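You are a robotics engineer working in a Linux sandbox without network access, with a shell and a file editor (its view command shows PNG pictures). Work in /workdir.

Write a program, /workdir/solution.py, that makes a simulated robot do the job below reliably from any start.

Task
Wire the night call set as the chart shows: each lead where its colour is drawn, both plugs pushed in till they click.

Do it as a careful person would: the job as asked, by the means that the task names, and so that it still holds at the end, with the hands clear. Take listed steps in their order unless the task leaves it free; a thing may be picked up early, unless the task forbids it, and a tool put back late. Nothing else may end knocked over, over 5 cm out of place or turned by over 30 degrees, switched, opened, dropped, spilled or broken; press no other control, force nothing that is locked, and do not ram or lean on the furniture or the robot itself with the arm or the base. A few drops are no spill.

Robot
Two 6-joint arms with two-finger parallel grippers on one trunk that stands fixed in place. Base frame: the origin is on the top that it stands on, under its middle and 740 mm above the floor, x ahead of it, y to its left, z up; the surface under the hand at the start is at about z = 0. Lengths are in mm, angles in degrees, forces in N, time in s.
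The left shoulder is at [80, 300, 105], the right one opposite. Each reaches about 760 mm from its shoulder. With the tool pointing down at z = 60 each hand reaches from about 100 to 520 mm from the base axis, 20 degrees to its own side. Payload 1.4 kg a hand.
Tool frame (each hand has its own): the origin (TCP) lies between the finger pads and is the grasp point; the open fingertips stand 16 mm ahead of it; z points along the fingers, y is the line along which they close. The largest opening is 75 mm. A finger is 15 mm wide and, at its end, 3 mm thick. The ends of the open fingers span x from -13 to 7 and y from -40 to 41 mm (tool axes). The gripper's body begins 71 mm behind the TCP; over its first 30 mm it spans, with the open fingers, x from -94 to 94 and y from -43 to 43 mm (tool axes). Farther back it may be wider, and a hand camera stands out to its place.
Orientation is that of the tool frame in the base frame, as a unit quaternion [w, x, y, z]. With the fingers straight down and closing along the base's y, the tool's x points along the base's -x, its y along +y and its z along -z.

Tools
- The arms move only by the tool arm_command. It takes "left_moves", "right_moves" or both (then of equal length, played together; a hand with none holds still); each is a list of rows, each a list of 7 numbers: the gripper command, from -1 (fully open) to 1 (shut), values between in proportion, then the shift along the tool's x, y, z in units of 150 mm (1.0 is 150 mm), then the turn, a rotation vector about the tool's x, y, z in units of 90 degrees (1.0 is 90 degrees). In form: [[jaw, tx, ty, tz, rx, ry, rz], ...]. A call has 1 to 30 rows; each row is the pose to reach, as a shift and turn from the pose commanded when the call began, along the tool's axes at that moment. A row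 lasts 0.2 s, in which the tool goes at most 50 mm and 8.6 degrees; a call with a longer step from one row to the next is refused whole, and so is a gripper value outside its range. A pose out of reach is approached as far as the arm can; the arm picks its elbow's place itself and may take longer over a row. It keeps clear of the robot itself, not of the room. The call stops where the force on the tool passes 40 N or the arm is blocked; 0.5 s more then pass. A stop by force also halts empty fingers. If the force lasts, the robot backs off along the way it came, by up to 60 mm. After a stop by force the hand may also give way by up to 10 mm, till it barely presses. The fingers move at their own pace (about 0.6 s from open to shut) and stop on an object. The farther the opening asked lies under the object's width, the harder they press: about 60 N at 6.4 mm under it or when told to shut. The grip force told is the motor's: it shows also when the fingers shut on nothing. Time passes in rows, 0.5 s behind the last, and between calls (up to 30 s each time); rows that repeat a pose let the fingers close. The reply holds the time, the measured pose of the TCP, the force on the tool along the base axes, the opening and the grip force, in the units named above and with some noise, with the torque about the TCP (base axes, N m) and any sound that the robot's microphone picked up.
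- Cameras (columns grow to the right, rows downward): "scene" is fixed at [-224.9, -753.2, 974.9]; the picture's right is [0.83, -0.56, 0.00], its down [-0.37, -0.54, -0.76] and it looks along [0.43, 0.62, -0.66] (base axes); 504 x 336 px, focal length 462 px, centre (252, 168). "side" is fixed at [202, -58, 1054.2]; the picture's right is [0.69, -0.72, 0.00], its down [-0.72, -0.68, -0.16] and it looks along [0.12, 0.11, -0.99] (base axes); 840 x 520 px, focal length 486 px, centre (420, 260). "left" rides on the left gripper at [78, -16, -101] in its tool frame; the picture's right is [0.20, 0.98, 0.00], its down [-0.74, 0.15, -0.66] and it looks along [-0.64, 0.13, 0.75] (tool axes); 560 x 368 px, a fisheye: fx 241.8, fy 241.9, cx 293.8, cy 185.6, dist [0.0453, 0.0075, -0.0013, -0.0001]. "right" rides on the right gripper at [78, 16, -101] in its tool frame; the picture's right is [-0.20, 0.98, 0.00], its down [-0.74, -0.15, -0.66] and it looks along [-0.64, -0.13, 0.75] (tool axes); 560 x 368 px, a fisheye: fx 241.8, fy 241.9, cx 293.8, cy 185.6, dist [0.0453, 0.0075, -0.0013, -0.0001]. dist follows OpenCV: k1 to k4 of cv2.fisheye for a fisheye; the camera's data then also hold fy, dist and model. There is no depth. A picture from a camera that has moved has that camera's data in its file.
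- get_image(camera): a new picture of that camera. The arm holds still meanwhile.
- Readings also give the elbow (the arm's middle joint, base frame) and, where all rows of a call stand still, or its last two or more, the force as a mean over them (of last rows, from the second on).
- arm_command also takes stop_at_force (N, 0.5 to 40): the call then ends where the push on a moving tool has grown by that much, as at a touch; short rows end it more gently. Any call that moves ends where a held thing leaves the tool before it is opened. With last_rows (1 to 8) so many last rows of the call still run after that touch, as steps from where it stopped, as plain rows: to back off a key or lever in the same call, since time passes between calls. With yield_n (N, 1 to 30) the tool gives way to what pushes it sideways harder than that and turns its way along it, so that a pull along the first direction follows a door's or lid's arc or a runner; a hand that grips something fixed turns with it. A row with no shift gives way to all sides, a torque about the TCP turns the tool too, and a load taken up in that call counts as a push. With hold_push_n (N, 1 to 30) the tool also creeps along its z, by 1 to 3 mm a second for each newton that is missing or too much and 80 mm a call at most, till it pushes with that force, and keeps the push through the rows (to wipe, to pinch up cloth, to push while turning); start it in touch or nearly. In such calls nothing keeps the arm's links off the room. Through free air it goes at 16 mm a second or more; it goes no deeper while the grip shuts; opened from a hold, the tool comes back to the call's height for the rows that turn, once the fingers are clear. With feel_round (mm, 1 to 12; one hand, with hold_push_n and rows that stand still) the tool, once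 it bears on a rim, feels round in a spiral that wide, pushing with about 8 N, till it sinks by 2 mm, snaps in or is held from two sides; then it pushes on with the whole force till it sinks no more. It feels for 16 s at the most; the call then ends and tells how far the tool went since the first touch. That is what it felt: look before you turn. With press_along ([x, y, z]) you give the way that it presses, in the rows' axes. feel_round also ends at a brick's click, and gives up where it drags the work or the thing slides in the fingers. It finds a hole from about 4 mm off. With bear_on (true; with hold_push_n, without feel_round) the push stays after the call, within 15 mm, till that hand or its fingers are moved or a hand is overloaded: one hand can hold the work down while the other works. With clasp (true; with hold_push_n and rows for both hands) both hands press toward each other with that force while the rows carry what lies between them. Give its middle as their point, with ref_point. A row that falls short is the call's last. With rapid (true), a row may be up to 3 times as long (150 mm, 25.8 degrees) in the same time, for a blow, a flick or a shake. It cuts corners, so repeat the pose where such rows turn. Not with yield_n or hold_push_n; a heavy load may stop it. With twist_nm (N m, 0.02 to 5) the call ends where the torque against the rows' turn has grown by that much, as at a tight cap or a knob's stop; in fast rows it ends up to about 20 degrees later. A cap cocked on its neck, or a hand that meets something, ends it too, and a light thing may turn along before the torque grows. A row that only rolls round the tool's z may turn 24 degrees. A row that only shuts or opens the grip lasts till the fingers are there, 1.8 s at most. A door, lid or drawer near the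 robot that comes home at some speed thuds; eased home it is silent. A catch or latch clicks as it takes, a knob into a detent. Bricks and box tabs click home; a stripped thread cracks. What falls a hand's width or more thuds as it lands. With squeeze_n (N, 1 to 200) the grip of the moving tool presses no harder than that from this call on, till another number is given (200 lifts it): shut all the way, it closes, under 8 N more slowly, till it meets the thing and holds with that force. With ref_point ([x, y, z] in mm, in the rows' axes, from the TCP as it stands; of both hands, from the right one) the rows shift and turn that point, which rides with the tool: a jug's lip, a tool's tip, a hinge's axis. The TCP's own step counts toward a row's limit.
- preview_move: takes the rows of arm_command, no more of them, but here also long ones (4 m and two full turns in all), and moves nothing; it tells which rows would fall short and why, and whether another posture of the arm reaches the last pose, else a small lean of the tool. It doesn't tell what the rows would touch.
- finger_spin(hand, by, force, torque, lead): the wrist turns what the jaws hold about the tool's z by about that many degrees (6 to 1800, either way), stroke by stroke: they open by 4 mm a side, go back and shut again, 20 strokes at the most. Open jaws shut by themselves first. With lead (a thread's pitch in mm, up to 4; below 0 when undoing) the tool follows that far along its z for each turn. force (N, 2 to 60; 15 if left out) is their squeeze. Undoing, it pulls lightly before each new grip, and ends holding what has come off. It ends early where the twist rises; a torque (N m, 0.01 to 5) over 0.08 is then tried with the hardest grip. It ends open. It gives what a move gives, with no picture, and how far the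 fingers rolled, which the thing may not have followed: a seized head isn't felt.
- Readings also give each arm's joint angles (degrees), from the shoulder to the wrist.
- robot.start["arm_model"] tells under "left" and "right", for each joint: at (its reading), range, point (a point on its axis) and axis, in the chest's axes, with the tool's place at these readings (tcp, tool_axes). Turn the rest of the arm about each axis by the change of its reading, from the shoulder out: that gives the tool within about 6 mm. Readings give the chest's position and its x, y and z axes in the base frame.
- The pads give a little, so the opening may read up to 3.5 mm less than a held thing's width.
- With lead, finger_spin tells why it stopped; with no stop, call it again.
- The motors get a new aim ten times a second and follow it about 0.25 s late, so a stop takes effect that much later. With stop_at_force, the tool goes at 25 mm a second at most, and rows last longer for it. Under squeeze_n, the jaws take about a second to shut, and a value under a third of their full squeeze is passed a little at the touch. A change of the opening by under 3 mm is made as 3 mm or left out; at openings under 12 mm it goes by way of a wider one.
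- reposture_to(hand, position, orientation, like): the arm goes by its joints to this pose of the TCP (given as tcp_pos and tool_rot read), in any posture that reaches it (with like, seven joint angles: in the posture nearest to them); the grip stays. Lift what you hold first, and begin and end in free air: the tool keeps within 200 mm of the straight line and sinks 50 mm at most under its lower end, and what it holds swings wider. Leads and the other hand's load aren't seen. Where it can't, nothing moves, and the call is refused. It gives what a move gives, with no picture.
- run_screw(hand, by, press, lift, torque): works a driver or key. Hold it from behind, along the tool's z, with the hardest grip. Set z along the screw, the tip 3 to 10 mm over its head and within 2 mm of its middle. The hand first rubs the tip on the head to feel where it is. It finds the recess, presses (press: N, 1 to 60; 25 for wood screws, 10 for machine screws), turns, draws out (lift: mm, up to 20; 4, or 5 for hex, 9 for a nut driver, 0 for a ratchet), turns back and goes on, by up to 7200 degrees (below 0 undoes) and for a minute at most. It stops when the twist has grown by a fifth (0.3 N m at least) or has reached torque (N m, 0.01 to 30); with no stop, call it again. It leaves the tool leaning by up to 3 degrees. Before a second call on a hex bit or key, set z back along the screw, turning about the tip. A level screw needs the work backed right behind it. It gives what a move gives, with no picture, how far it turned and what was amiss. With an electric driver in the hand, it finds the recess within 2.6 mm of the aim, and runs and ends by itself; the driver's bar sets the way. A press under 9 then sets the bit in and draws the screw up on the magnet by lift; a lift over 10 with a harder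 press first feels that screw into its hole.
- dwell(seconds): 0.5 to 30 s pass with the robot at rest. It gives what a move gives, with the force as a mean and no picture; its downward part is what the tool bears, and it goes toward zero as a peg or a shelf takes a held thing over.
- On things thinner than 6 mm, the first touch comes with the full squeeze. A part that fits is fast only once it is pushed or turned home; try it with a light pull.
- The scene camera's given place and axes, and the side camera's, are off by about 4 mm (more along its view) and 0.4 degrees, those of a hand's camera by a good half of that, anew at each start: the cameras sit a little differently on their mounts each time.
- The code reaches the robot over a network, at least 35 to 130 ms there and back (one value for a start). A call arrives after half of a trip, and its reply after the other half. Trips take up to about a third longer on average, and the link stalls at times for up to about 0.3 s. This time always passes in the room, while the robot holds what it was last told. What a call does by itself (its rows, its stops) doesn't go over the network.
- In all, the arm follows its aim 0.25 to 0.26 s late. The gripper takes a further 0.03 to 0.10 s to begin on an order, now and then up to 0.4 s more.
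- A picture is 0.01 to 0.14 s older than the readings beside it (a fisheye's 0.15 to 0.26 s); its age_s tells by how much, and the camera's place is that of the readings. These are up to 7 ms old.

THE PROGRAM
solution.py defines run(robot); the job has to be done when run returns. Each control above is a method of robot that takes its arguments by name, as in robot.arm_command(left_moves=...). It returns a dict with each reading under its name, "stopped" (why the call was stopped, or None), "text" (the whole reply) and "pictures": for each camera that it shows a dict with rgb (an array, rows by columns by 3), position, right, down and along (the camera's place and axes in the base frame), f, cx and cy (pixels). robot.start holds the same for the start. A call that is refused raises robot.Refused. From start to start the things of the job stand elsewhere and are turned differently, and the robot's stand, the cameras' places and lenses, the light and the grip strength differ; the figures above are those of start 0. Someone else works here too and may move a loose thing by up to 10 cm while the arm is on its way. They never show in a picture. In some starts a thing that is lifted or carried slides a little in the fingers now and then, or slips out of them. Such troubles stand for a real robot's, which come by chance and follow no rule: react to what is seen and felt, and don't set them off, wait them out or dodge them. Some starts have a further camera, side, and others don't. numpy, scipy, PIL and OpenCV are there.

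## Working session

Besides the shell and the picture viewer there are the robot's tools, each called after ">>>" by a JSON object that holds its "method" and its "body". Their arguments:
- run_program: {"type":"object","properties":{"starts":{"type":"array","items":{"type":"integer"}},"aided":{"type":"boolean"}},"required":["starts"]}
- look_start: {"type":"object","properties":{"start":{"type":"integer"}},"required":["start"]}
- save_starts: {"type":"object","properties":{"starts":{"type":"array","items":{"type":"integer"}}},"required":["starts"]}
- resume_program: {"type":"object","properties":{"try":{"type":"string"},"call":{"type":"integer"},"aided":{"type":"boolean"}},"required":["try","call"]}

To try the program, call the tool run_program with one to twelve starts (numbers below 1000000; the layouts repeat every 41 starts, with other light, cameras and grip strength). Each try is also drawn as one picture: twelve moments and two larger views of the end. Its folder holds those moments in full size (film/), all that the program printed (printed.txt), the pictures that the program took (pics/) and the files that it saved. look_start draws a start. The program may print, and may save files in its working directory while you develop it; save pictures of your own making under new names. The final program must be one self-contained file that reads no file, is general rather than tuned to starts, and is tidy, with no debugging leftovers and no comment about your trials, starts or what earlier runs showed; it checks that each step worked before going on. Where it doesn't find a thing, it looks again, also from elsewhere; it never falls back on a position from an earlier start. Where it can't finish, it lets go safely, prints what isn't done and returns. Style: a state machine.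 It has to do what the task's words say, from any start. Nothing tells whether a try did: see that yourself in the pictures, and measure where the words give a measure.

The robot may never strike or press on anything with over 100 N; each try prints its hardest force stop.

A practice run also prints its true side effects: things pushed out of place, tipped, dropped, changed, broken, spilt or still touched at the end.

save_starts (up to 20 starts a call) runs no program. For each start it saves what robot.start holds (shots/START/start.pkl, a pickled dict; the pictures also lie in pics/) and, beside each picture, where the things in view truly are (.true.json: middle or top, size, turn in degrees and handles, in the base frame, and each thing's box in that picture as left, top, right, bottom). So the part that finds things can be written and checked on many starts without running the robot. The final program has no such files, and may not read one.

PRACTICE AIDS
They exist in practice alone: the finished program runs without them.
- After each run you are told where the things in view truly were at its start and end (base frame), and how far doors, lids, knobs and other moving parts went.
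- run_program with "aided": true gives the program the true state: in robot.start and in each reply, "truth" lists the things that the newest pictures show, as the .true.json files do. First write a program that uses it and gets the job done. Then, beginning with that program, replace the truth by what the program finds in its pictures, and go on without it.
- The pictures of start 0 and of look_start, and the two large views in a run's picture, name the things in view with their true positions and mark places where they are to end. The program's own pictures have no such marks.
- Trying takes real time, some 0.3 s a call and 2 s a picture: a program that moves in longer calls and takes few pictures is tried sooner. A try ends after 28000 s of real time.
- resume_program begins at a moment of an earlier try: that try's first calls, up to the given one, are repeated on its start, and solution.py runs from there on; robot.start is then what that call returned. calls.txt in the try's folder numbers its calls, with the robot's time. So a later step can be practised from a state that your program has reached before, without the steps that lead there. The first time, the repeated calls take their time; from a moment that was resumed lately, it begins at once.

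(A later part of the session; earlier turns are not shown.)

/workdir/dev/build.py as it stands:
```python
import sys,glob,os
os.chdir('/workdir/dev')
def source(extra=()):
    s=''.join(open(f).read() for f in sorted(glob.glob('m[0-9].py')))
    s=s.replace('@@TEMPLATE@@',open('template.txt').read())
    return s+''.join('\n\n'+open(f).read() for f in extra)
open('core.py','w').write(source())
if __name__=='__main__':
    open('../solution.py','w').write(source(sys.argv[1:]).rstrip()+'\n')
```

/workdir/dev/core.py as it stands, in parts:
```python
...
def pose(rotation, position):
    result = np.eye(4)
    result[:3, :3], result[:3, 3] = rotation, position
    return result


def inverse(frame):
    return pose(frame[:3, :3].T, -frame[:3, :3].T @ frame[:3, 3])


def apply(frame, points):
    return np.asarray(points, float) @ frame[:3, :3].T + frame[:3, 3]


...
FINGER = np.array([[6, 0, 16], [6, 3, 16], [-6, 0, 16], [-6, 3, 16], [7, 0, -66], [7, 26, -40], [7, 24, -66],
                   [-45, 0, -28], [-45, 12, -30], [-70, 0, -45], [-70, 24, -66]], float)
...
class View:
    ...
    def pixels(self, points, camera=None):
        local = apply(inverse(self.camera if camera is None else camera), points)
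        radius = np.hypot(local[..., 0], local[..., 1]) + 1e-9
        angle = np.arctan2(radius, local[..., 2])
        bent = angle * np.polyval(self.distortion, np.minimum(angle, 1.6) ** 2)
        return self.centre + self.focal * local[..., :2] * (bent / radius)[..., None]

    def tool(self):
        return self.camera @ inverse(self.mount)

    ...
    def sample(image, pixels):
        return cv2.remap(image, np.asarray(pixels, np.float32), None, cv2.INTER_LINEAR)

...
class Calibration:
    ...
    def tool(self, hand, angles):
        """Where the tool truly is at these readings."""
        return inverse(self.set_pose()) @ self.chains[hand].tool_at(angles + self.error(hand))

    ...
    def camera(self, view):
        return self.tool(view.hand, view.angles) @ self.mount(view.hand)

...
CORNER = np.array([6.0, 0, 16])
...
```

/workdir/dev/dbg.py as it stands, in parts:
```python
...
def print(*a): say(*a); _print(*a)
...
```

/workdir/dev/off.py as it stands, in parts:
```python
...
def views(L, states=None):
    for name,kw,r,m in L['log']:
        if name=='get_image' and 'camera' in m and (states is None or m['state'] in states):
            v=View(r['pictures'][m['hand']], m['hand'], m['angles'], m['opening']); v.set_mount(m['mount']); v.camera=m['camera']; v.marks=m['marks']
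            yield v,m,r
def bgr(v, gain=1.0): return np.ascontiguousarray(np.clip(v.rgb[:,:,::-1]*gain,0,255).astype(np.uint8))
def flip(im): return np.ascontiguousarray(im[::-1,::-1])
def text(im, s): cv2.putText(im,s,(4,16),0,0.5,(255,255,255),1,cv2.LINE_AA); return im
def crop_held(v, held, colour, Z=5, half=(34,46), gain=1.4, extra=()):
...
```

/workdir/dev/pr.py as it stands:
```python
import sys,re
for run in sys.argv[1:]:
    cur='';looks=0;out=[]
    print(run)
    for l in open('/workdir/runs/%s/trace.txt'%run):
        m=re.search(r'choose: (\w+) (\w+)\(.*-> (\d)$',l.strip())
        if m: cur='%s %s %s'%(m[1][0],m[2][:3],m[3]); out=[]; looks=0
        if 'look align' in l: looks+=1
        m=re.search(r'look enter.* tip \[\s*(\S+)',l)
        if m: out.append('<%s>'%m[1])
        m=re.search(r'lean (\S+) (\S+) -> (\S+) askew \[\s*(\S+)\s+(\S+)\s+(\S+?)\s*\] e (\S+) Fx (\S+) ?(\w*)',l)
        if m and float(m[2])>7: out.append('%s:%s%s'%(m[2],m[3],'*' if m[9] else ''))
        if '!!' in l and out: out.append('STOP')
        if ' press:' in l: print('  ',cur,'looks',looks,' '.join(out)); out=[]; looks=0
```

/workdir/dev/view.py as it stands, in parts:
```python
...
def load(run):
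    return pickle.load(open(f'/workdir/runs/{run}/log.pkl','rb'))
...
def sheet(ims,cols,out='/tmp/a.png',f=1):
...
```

View /tmp/a.png

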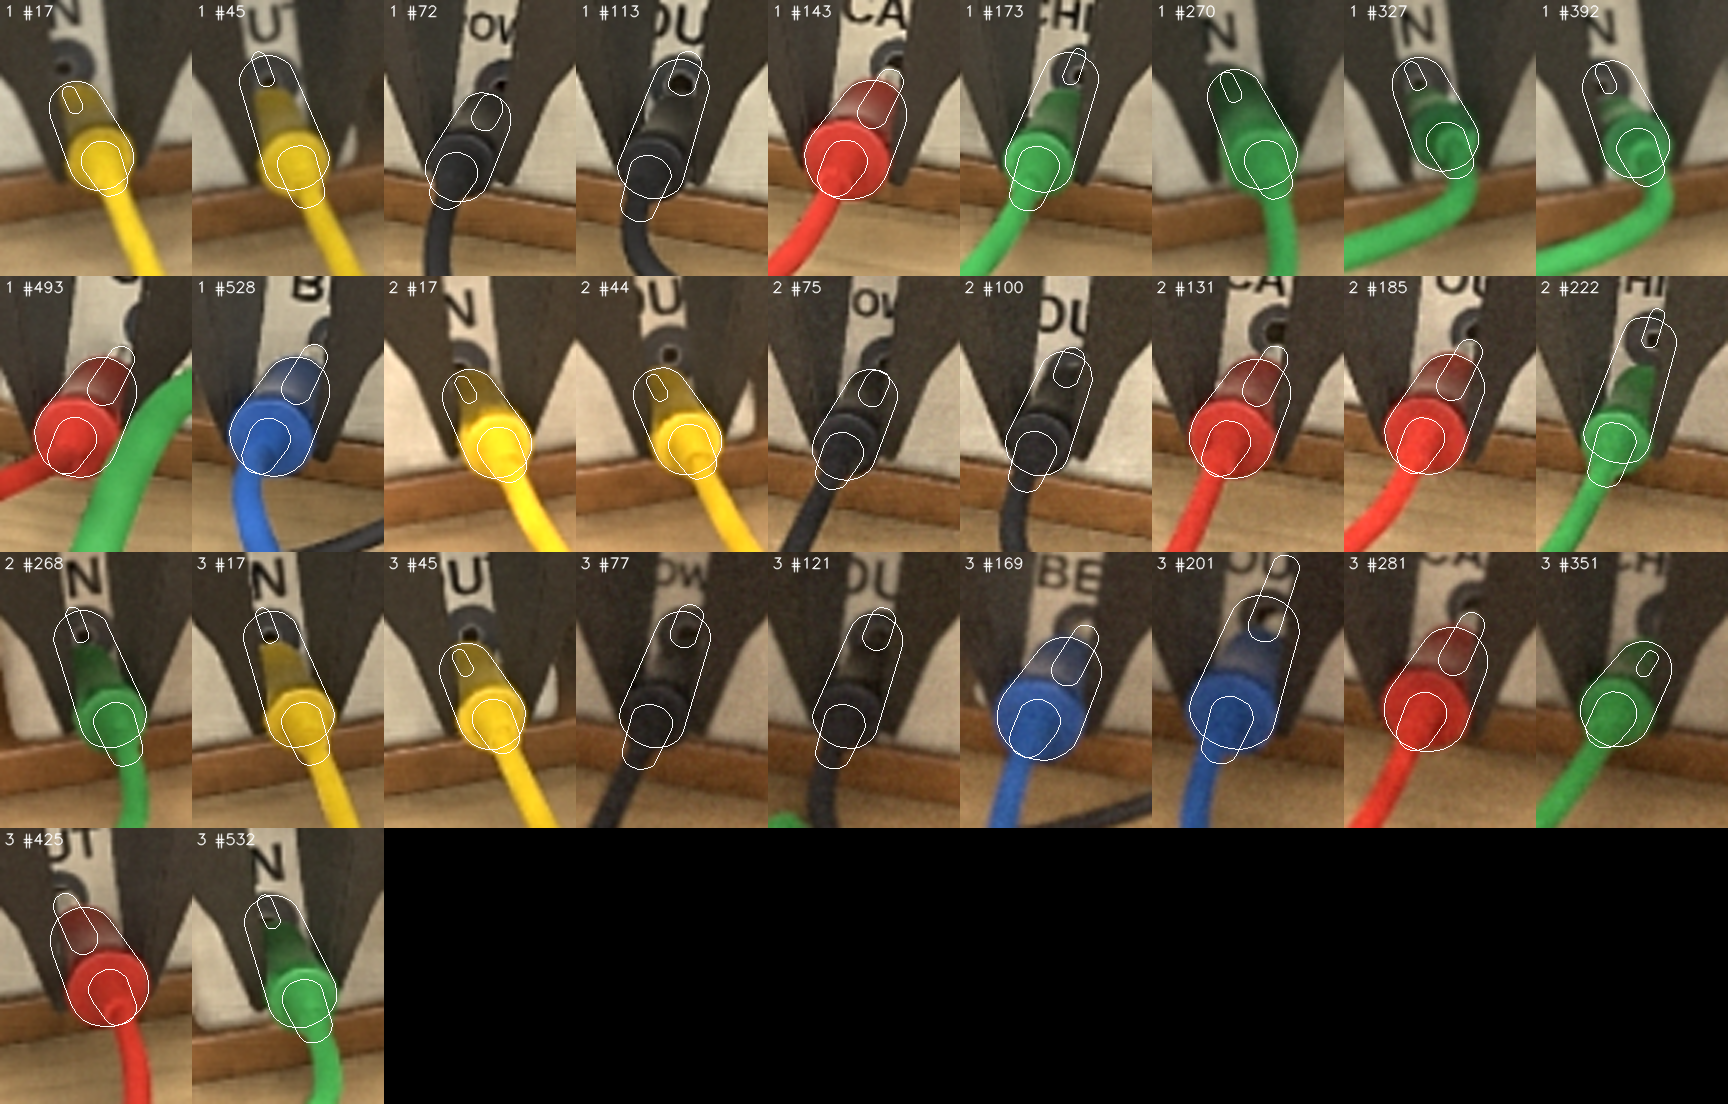

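```bash
cd /workdir/dev; cat > t23.py <<'E'
from off import *
L=load('014_start2')
V=[(v,m) for v,m,r in views(L,['survey'])][:4]
ims=[]
for v,m in V[:2]:
  for side in (1,-1):
    xs,zs=np.arange(-100,20,.25),np.arange(-80,25,.25)
    P=np.stack(np.broadcast_arrays(xs[None],side*v.opening/2,zs[:,None]),-1)
    im=np.ascontiguousarray(np.clip(255*(v.sample(v.rgb,v.pixels(P,v.mount))/255)**.6,0,255)[...,::-1].astype(np.uint8))
    pts=((FINGER[:,[0,2]]-[-100,-80])*4).astype(np.int32)
    cv2.polylines(im,[cv2.convexHull(pts)],True,(0,0,255),1)
    for x in range(-100,20,20):
        for z in range(-80,25,20): cv2.circle(im,((x+100)*4,(z+80)*4),2,(0,255,255),-1)
    ims.append(im)
# units from the front, plane x=0 and x=30
for X in (0,35):
    ys,zs=np.arange(400,-400,-1/2.4),np.arange(140,0,-1/2.4)
    P=np.stack(np.broadcast_arrays(float(X),ys[None],zs[:,None]),-1); best=np.full(P.shape[:2],np.inf); im=np.zeros(P.shape,np.float32)
    for v,m in V:
        px=v.pixels(P); d=np.where(v.sample(v.free,px)>.9,np.linalg.norm(P-v.camera[:3,3],axis=-1),np.inf); k=d<best; im[k]=v.sample(v.rgb,px)[k]; best=np.minimum(best,d)
    ims.append(np.ascontiguousarray(im[...,::-1].astype(np.uint8)))
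cv2.imwrite('/tmp/a.png',np.vstack([np.hstack(ims[:4]),ims[4][:,:1920],ims[5][:,:1920]]))
E
python3 t23.py
```

```text
(no output)
```

View /tmp/a.png

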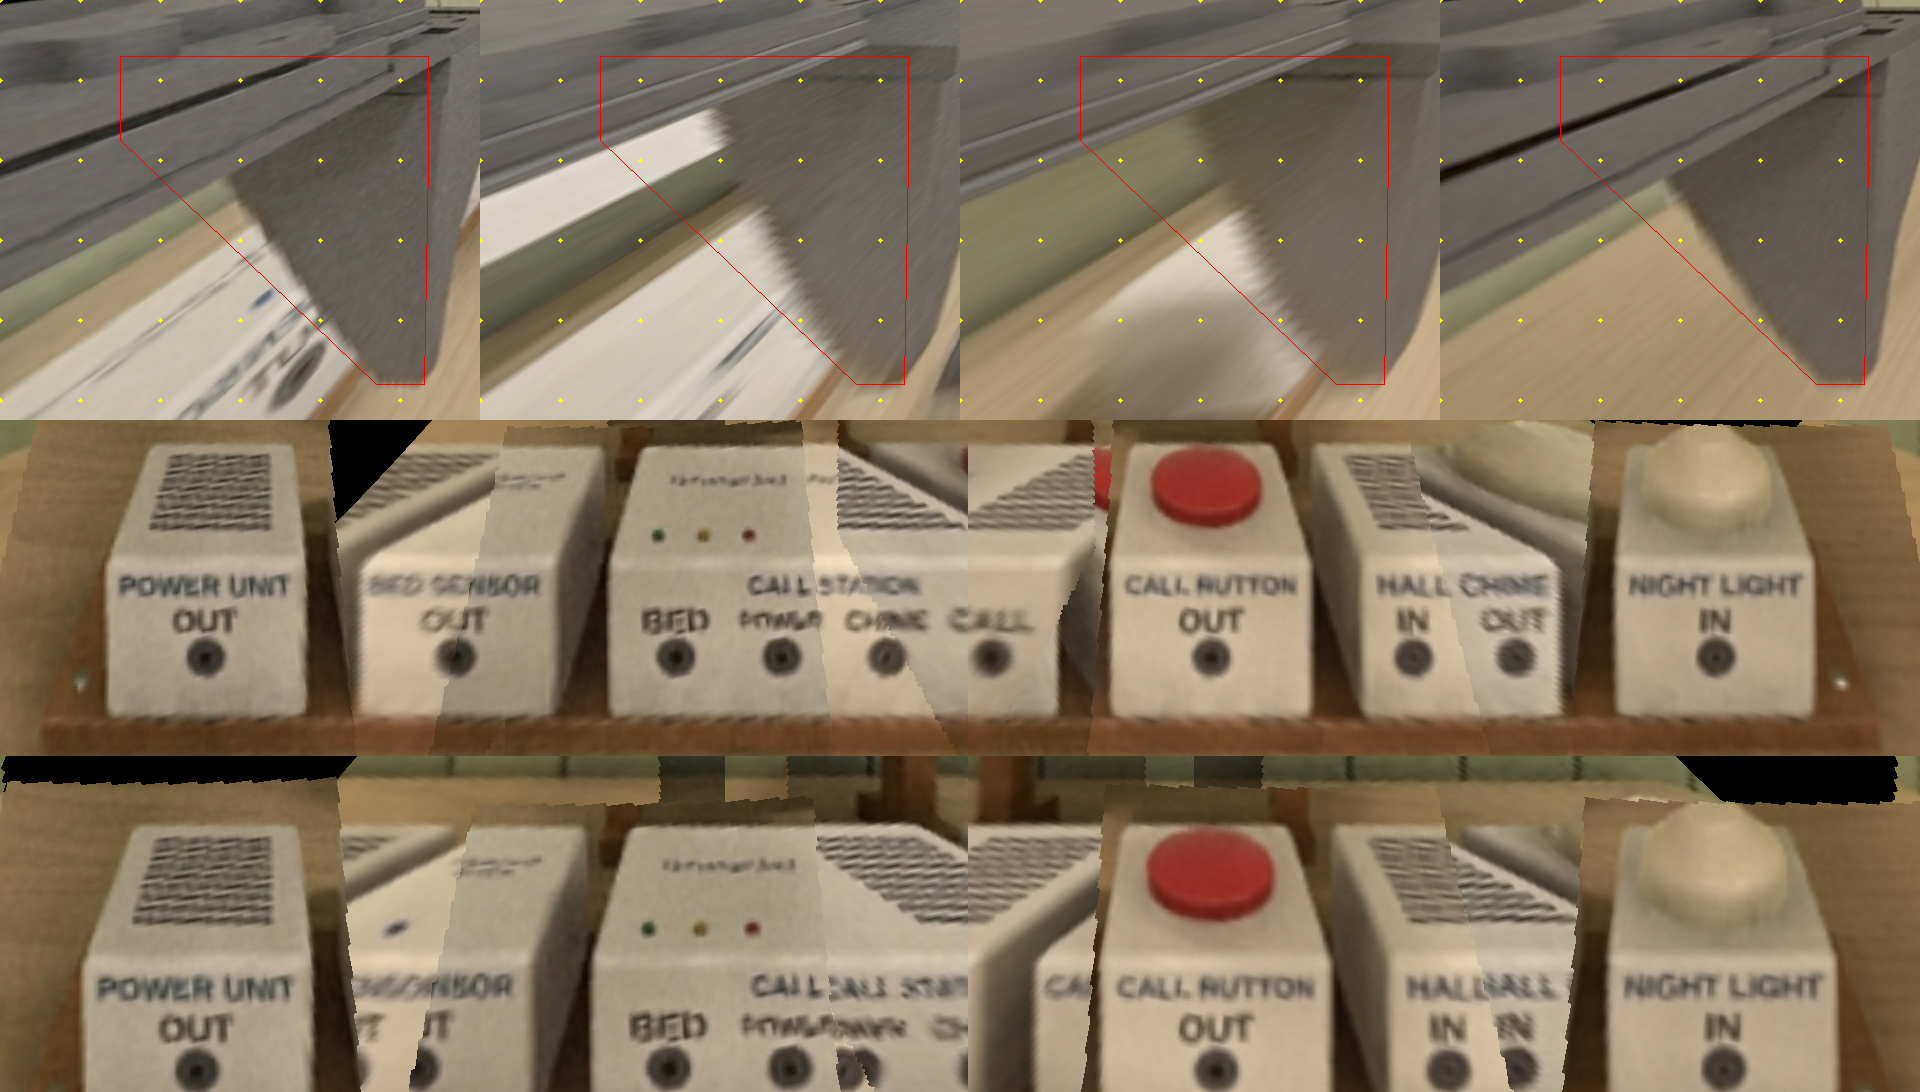

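```bash
cd /workdir/dev; python3 pr.py 014_start1 014_start2 014_start3 | cut -c1-230
```

```text
014_start1
   r yel 9 looks 1 <5.1> 10:7.7 13:8.9 16:12.1*
   r yel 8 looks 1 <2.6> 10:8.3 10:8.6 13:12.8*
   l bla 3 looks 3 <1.5> 10:9.1*
   l bla 0 looks 2 <1.8> 10:5.1 13:6.4 16:6.7 19:10.5*
   l red 5 looks 1 <8.9> 10:17.6 13:18.8 16:22.8 16:28.5*
   l gre 4 looks 1 <5.> 10:10.6*
   r gre 7 looks 1 <7.7> 10:8.3 13:8.4 16:8.4 19:8.5 22:8.7 22:9.0 STOP
   r gre 7 looks 1 <7.8> 10:8.3 13:8.4 16:8.6 19:8.7 22:8.9 22:8.9 STOP
   r gre 7 looks 1 <4.5> 10:5.6 13:5.6 16:5.6 19:5.8 22:6.0 22:6.2 22:8.3 STOP
   r gre 7 looks 4 <0.3> 10:0.8 13:1.0 16:1.0 19:1.4 22:1.3 STOP
   r gre 7 looks 2 <3.2> 10:4.0 13:4.2 16:4.3 19:4.5 22:4.8 22:4.9 22:7.0 STOP
   r gre 7 looks 9 <-1.1> <-1.1> <-1.1> <3.5> 10:7.5 13:7.6 16:8.1 19:8.1 22:7.9
   l red 6 looks 2 <9.9> 10:18.6 13:19.4 16:20.5 19:20.6 22:29.7*
   l blu 2 looks 3 <9.7> 10:21.3 13:21.1 16:30.9*
014_start2
   r yel 9 looks 2 <3.6> 10:10.0*
   r yel 8 looks 2 <3.5> 10:7.5 10:7.7 13:8.2 16:9.5 19:12.5*
   l bla 3 looks 1 <3.> 10:8.8*
   l bla 0 looks 2 <1.8> 10:5.4 10:5.8 13:6.1 16:7.8 19:10.5*
   l red 5 looks 4 <10.5> 10:19.2 13:20.2 16:30.2*
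   l red 6 looks 4 <10.9> 10:14.9 13:15.2 16:15.4 19:15.8 22:16.3
   l gre 4 looks 1 <5.> 10:7.3 13:7.8 16:11.3*
   r gre 7 looks 4 <1.6> 10:6.8 10:7.8 13:10.6*
014_start3
   r yel 9 looks 2 <3.9> 10:7.3 13:11.5*
   r yel 8 looks 4 <1.5> 10:10.3 10:12.1*
   l bla 3 looks 1 <2.4> 10:5.1 13:9.1*
   l bla 0 looks 3 <1.3> 10:1.7 13:2.0 16:1.9 19:2.2 STOP
   l bla 0 looks 2 <1.3> 10:6.6 10:6.7 13:7.1 16:11.4*
   l blu 2 looks 2 <10.3> 10:20.7 13:21.5 16:22.0 19:31.8*
   l blu 1 looks 10 <0.2> <0.2> <0.2> <1.8> 10:16.2 10:19.9 13:21.2 16:21.7 19:21.6 22:21.8
   l red 5 looks 1 <10.1> 10:18.6 13:19.7 16:24.2 16:26.6 19:30.6*
   l gre 4 looks 1 <6.> 10:8.0 13:7.7 16:7.8 19:12.2*
   r red 6 looks 4 <9.2> 10:19.9 13:25.4 13:29.8*
   r gre 7 looks 4 <-1.7> <3.1> 10:7.7 10:8.0 13:8.2 16:8.9 19:13.0*
```

```bash
cd /workdir/dev; cat > t24.py <<'E'
from off import *
import pickle
ims=[]
for s in (0,1,2,3):
    st=pickle.load(open(f'/workdir/shots/{s}/start.pkl','rb')); p=st['pictures']['scene']
    w,x,y,z=st['right_tool_rot']; T=pose(Rotation.from_quat([x,y,z,w]).as_matrix(),st['right_tcp_pos'])
    xs,zs=np.arange(-120,120,.5),np.arange(-200,30,.5)
    P=apply(T,np.stack(np.broadcast_arrays(xs[None],0.0,zs[:,None]),-1))-p['position']
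    z=P@p['along']; u=p['cx']+p['f']*(P@p['right'])/z; v=p['cy']+p['f']*(P@p['down'])/z
    im=np.ascontiguousarray(cv2.remap(p['rgb'][...,::-1],u.astype('f'),v.astype('f'),cv2.INTER_CUBIC))
    for x in range(-120,120,20):
        for z in range(-200,30,20): cv2.circle(im,((x+120)*2,(z+200)*2),1 if x or z else 4,(0,255,255),-1)
    ims.append(im)
L=load('014_start3')
for v,m,r in views(L,['approach']):
    if m['n'] in (305,255): ims.append(cv2.resize(flip(bgr(v,1.8))[:200,:200] if m['n']==305 else flip(bgr(v,1.6))[:200,-200:],(460,460),interpolation=cv2.INTER_CUBIC))
for v,m,r in list(views(L,['survey']))[:2]:
    ims.append(cv2.resize(flip(bgr(v,1.6)),None,fx=.85,fy=.85))
sheet(ims,4)
E
python3 t24.py
```

```text
(no output)
```

View /tmp/a.png

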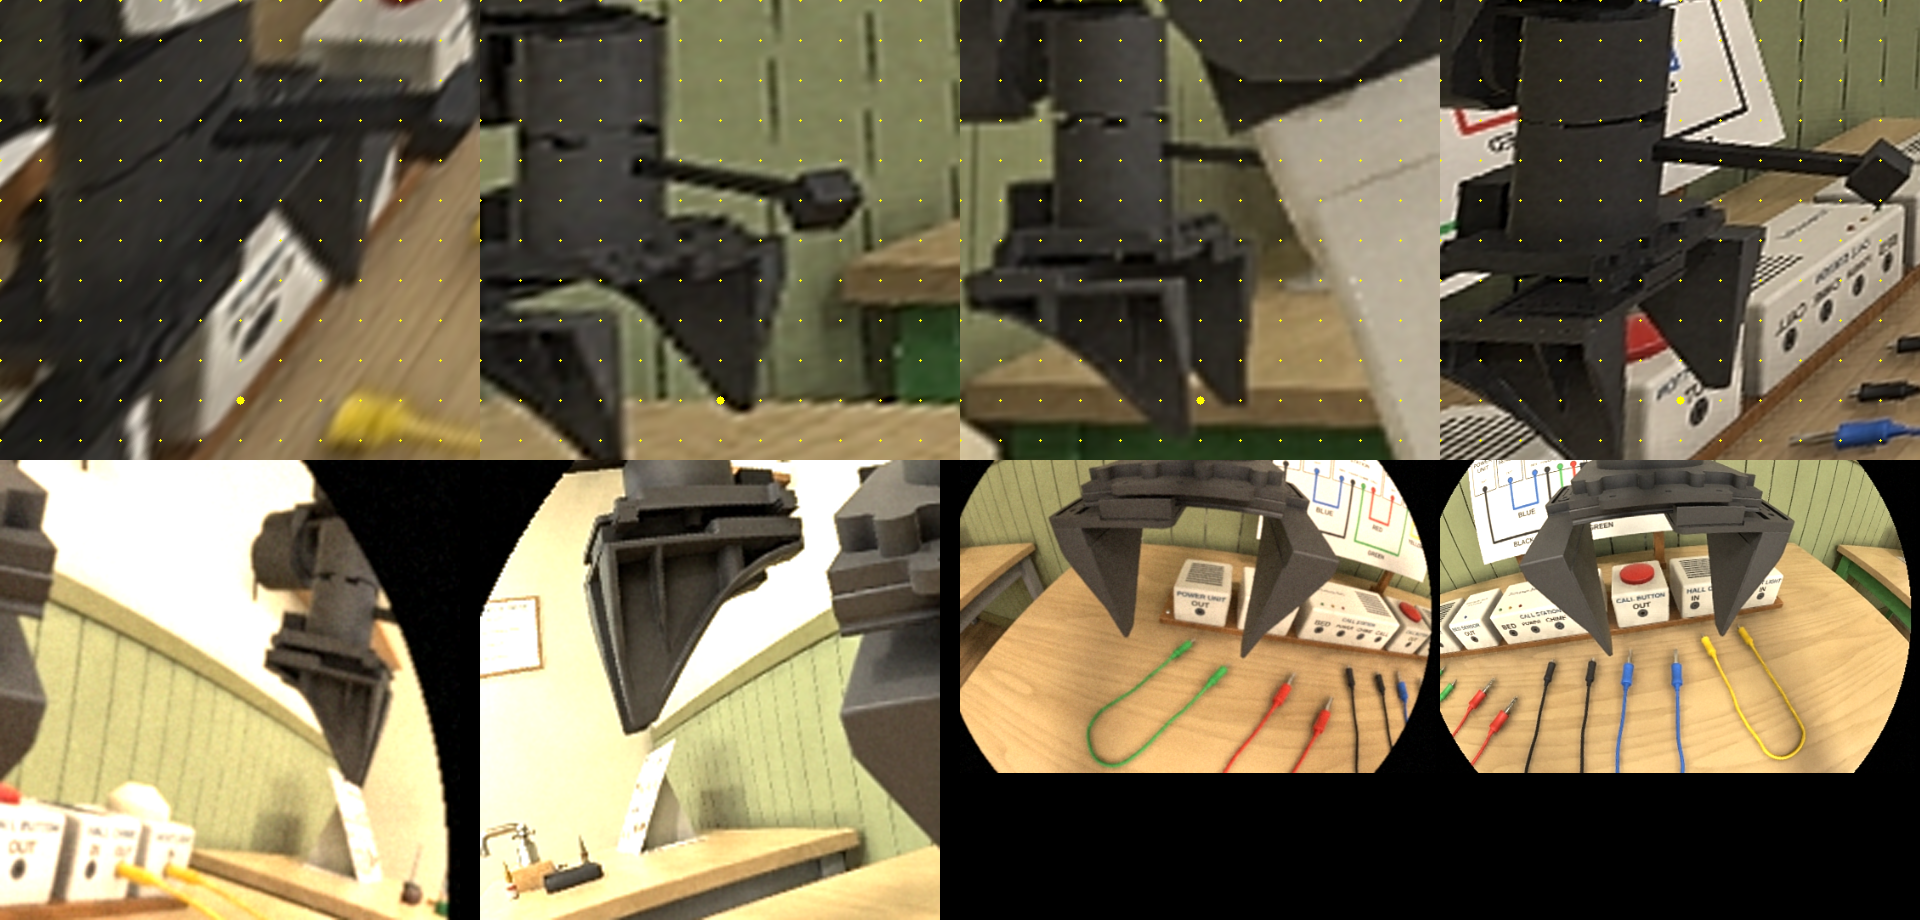

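```bash
cd /workdir/dev; cat > t25.py <<'E'
from off import *
import pickle
ims=[]
for s in (0,1,2,3,4,5,6,7):
    st=pickle.load(open(f'/workdir/shots/{s}/start.pkl','rb'))
    ims.append(flip(st['pictures']['right']['rgb'][...,::-1]))
L=load('014_start3')
for v,m,r in views(L,['approach']):
    if m['n'] in (305,): ims.append(flip(bgr(v)))
ims.append(cv2.imread('/workdir/start0/pics/000_scene.png'))
sheet(ims,4)
E
python3 t25.py; ls ../runs/003_start0 ../runs/003_start0/pics | head -40
```

```text
../runs/003_start0:
calls.txt
film
film.png
log.pkl
pics
printed.txt
solution.py

../runs/003_start0/pics:
000_left.json
000_left.png
000_right.json
000_right.png
000_scene.json
000_scene.png
000_side.json
000_side.png
002_side.json
002_side.png
004_left.json
004_left.png
006_left.json
006_left.png
009_left.json
009_left.png
011_left.json
011_left.png
013_left.json
013_left.png
015_left.json
015_left.png
018_left.json
018_left.png
020_left.json
020_left.png
022_left.json
022_left.png
024_right.json
024_right.png
```

View /tmp/a.png

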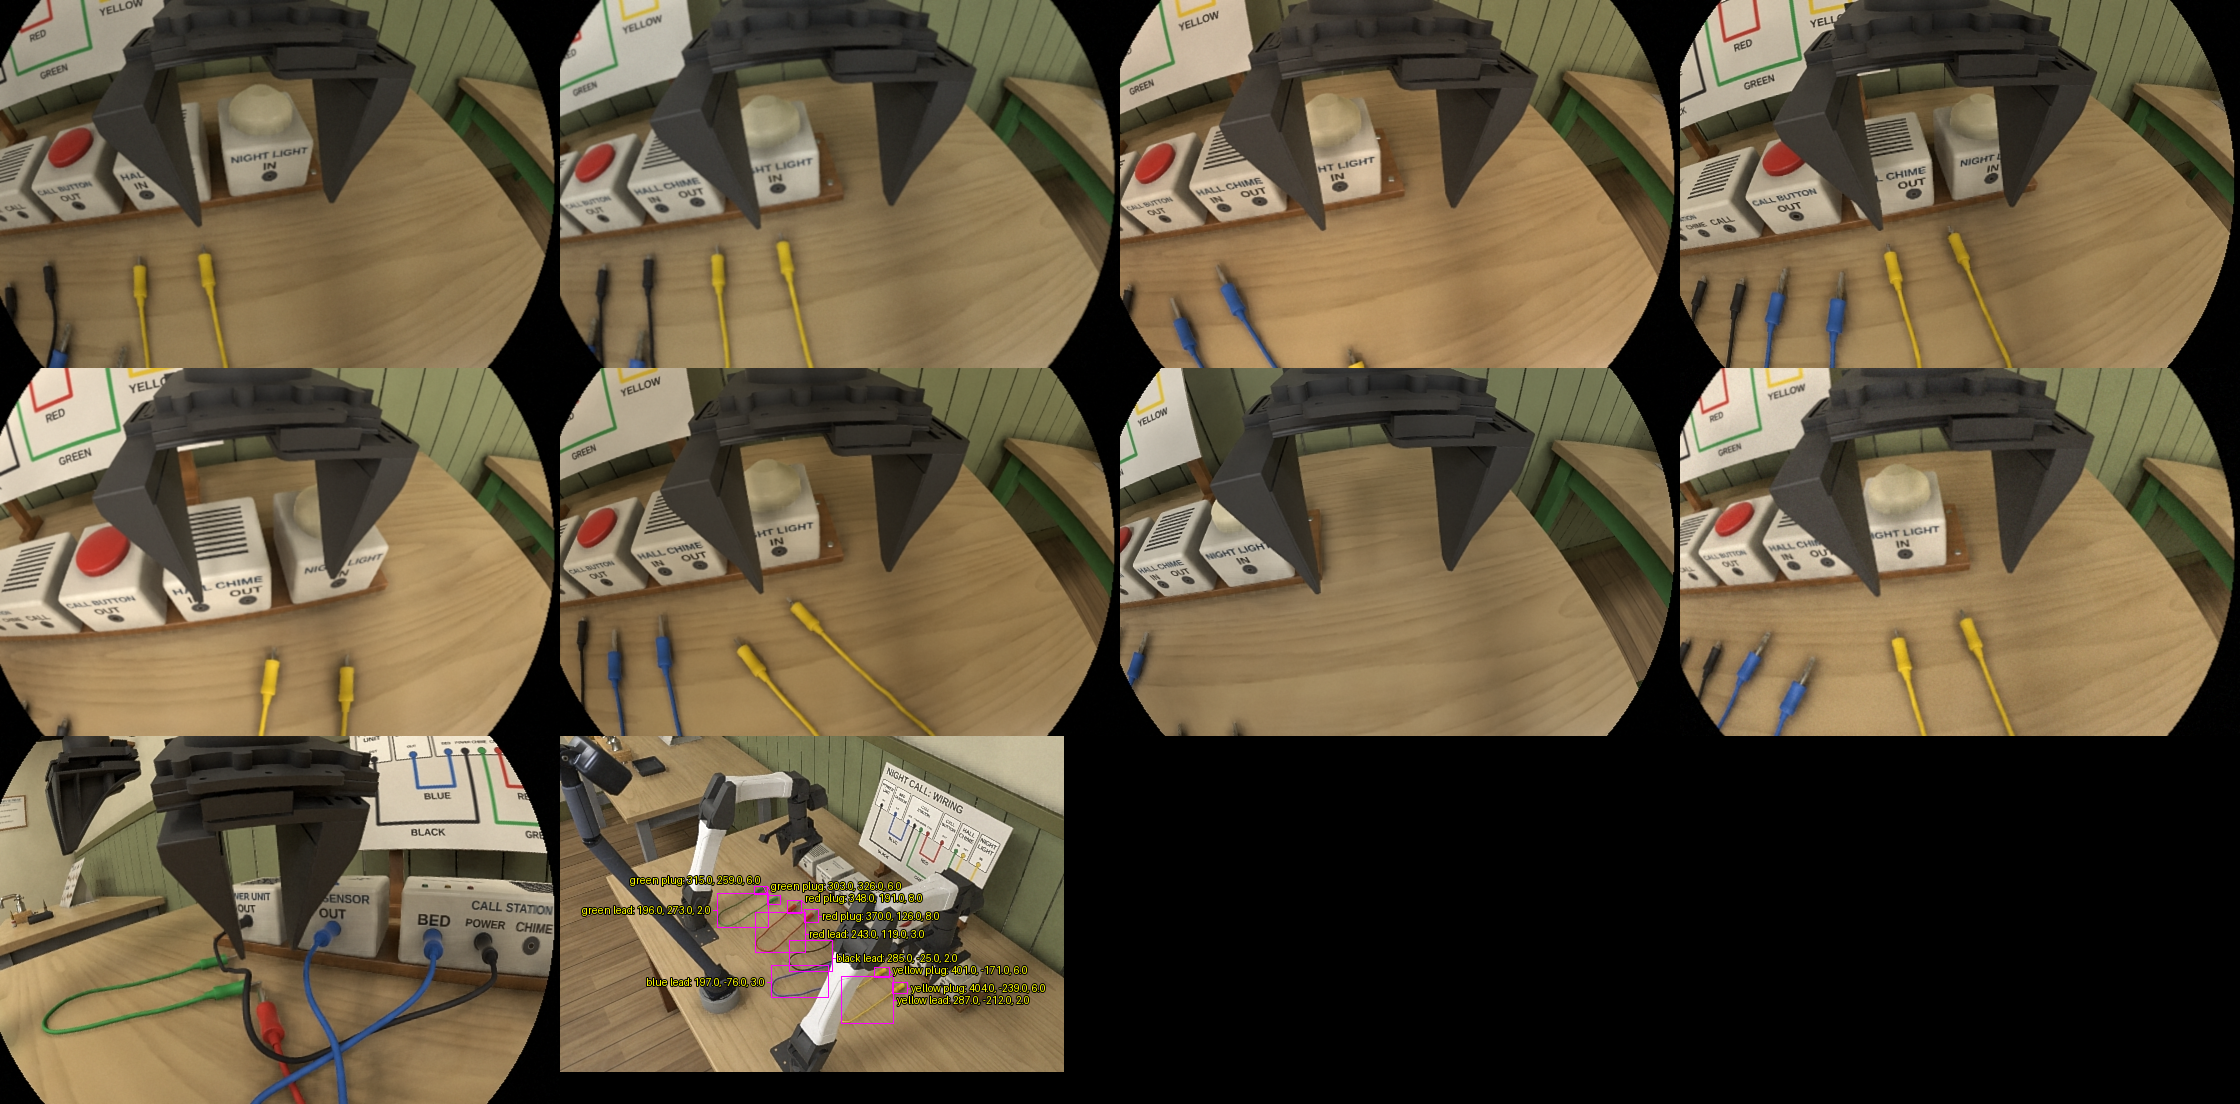

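```bash
cd /workdir/dev; cat > t26.py <<'E'
import sys
from off import *
ims=[]
for run in sys.argv[1:]:
    L=load(run); V=list(views(L,['grip']))
    for i,(v,m,r) in enumerate(V):
        if v.opening>15:
            c=apply(v.tool(),CORNER); nxt=[e for e in L['log'] if e[3].get('n')==m['n']+1][0][2]
            w=nxt[m['hand']+'_grip_width']; loc=apply(inverse(m['plug']),c)
            print(run[-1],m['n'],m['colour'][:3],'marks',m['marks'],'corner z %.1f'%c[2],'rel',loc[:2],'w %.1f'%w, 'cord' if m['plug'][2,3]<5 else '')
            if w<9.9: ims.append(text(crop_held(v,None,m['colour'],Z=3,half=(45,46)),'%s #%d %.1f'%(run[-1],m['n'],w)))
sheet(ims,6)
E
python3 t26.py 014_start1 014_start2 014_start3
```

```text
1 13 yel marks 13 corner z -0.7 rel [-7.11 -2.48] w 11.4 
1 41 yel marks 10 corner z -0.3 rel [-5.47  0.19] w 10.9 
1 68 bla marks 16 corner z 0.8 rel [-7.44 -0.36] w 11.4 
1 109 bla marks 9 corner z 0.5 rel [-6.28 -0.43] w 10.9 
1 139 red marks 7 corner z 0.1 rel [-5.47  1.7 ] w 14.0 
1 169 gre marks 16 corner z 0.2 rel [-6.62 -1.17] w 11.4 
1 195 gre marks 6 corner z 0.9 rel [-5.84  0.86] w 10.9 
1 213 gre marks 9 corner z 0.0 rel [-7.14 -0.01] w 0.0 cord
1 228 gre marks 10 corner z 0.1 rel [-7.17 -0.15] w 0.8 cord
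1 246 gre marks 16 corner z 0.3 rel [-7.28 -0.27] w 1.3 cord
1 266 gre marks 12 corner z 0.6 rel [-5.35 -0.89] w 11.4 
1 323 gre marks 10 corner z -0.2 rel [-6.17 -0.35] w 11.4 
1 388 gre marks 13 corner z 2.2 rel [-5.13  0.73] w 11.2 
1 470 blu marks 11 corner z 0.2 rel [-4.86  0.38] w 2.1 cord
1 489 red marks 7 corner z 1.5 rel [-4.23 -1.29] w 13.8 
1 524 blu marks 11 corner z 1.6 rel [-6.29 -1.52] w 14.0 
1 557 blu marks 6 corner z 0.1 rel [-6.54 -2.28] w 2.1 cord
1 576 blu marks 13 corner z 0.0 rel [-4.63 -1.65] w 2.1 cord
1 594 blu marks 9 corner z 0.0 rel [-5.89  0.31] w 2.1 cord
1 614 blu marks 13 corner z 0.3 rel [-6.31 -0.69] w 2.1 cord
2 13 yel marks 8 corner z 2.3 rel [-5.1  -0.53] w 10.9 
2 40 yel marks 11 corner z 1.3 rel [-6.78  0.69] w 10.6 
2 71 bla marks 26 corner z 1.2 rel [-6.41 -0.12] w 10.6 
2 96 bla marks 20 corner z 0.7 rel [-7.   -0.24] w 10.9 
2 127 red marks 19 corner z 0.3 rel [-5.55 -0.08] w 13.4 
2 162 red marks 9 corner z 1.0 rel [-5.75 -0.2 ] w 1.4 cord
2 181 red marks 10 corner z 0.7 rel [-7.93 -0.28] w 13.4 
2 218 gre marks 0 corner z -0.6 rel [-6.99 -0.77] w 10.9 
2 246 gre marks 9 corner z 0.7 rel [-6.82 -0.97] w 10.6 
2 264 gre marks 9 corner z 0.8 rel [-5.29 -1.54] w 10.6 
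2 297 blu marks 0 corner z 0.4 rel [-3.74  0.5 ] w 13.4 
2 315 blu marks 8 corner z 0.8 rel [-5.12 -0.28] w 13.4 
2 333 blu marks 9 corner z 0.8 rel [-5.02  0.1 ] w 13.4 
2 351 blu marks 12 corner z 0.8 rel [-5.9  0.5] w 13.7 
2 369 blu marks 12 corner z 0.7 rel [-5.62 -0.23] w 13.2 
2 387 blu marks 7 corner z 1.0 rel [-5.65  1.4 ] w 13.4 
2 405 blu marks 6 corner z 1.2 rel [-4.58  0.84] w 13.7 
2 423 blu marks 7 corner z 0.8 rel [-6.59 -0.02] w 13.4 
2 441 blu marks 14 corner z 0.6 rel [-6.99  0.07] w 13.7 
2 459 blu marks 12 corner z 0.5 rel [-5.49 -0.04] w 13.2 
2 477 blu marks 7 corner z 0.7 rel [-6.22 -1.13] w 13.2 
2 495 blu marks 8 corner z 0.8 rel [-4.52 -0.28] w 13.4 
2 513 blu marks 13 corner z 0.5 rel [-5.96 -0.12] w 13.2 
2 531 blu marks 12 corner z 0.6 rel [-5.79 -0.34] w 13.4 
2 549 blu marks 6 corner z 0.8 rel [-4.88  0.58] w 13.4 
2 567 blu marks 11 corner z 0.5 rel [-5.36 -0.33] w 13.2 
2 585 blu marks 7 corner z 0.8 rel [-6.01 -0.21] w 13.4 
2 603 blu marks 15 corner z 0.3 rel [-6.01  0.56] w 13.7 
2 621 blu marks 15 corner z 0.4 rel [-5.77 -0.29] w 13.2 
2 639 blu marks 12 corner z 0.5 rel [-5.93  0.51] w 13.7 
3 13 yel marks 9 corner z 1.4 rel [-5.98  1.18] w 10.8 
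3 41 yel marks 18 corner z 0.5 rel [-6.25 -0.19] w 10.6 
3 73 bla marks 28 corner z 0.4 rel [-6.75  0.62] w 10.7 
3 99 bla marks 12 corner z 0.4 rel [-6.53 -1.24] w 10.7 
3 117 bla marks 9 corner z 1.3 rel [-6.53 -0.83] w 10.8 
3 165 blu marks 25 corner z 2.7 rel [-5.24 -0.19] w 13.4 
3 197 blu marks 0 corner z 2.5 rel [-5.17 -0.16] w 13.5 
3 260 gre marks 5 corner z 6.9 rel [0.1  4.37] w 9.2 
3 277 red marks 11 corner z 0.8 rel [-6.88 -0.27] w 13.4 
3 310 red marks 11 corner z 1.3 rel [-4.73 -1.36] w 0.0 cord
3 327 gre marks 0 corner z -1.7 rel [-5.73 -1.42] w 1.1 cord
3 347 gre marks 13 corner z -0.1 rel [-6.71 -1.35] w 10.6 
3 380 red marks 6 corner z 1.3 rel [-3.99 -0.9 ] w 3.0 cord
3 401 red marks 10 corner z 1.7 rel [-3.19 -4.83] w 1.3 cord
3 420 red marks 10 corner z 0.9 rel [-6.55 -1.19] w 13.2 
3 458 gre marks 9 corner z 1.0 rel [-6.7  -1.37] w 0.0 cord
3 473 gre marks 11 corner z 0.9 rel [-6.38 -1.44] w 1.3 cord
3 492 gre marks 11 corner z 0.8 rel [-6.03 -0.48] w 1.0 cord
3 510 gre marks 13 corner z 1.0 rel [-5.83  0.68] w 1.6 cord
3 528 gre marks 14 corner z 1.0 rel [-4.86  0.2 ] w 10.9 
```

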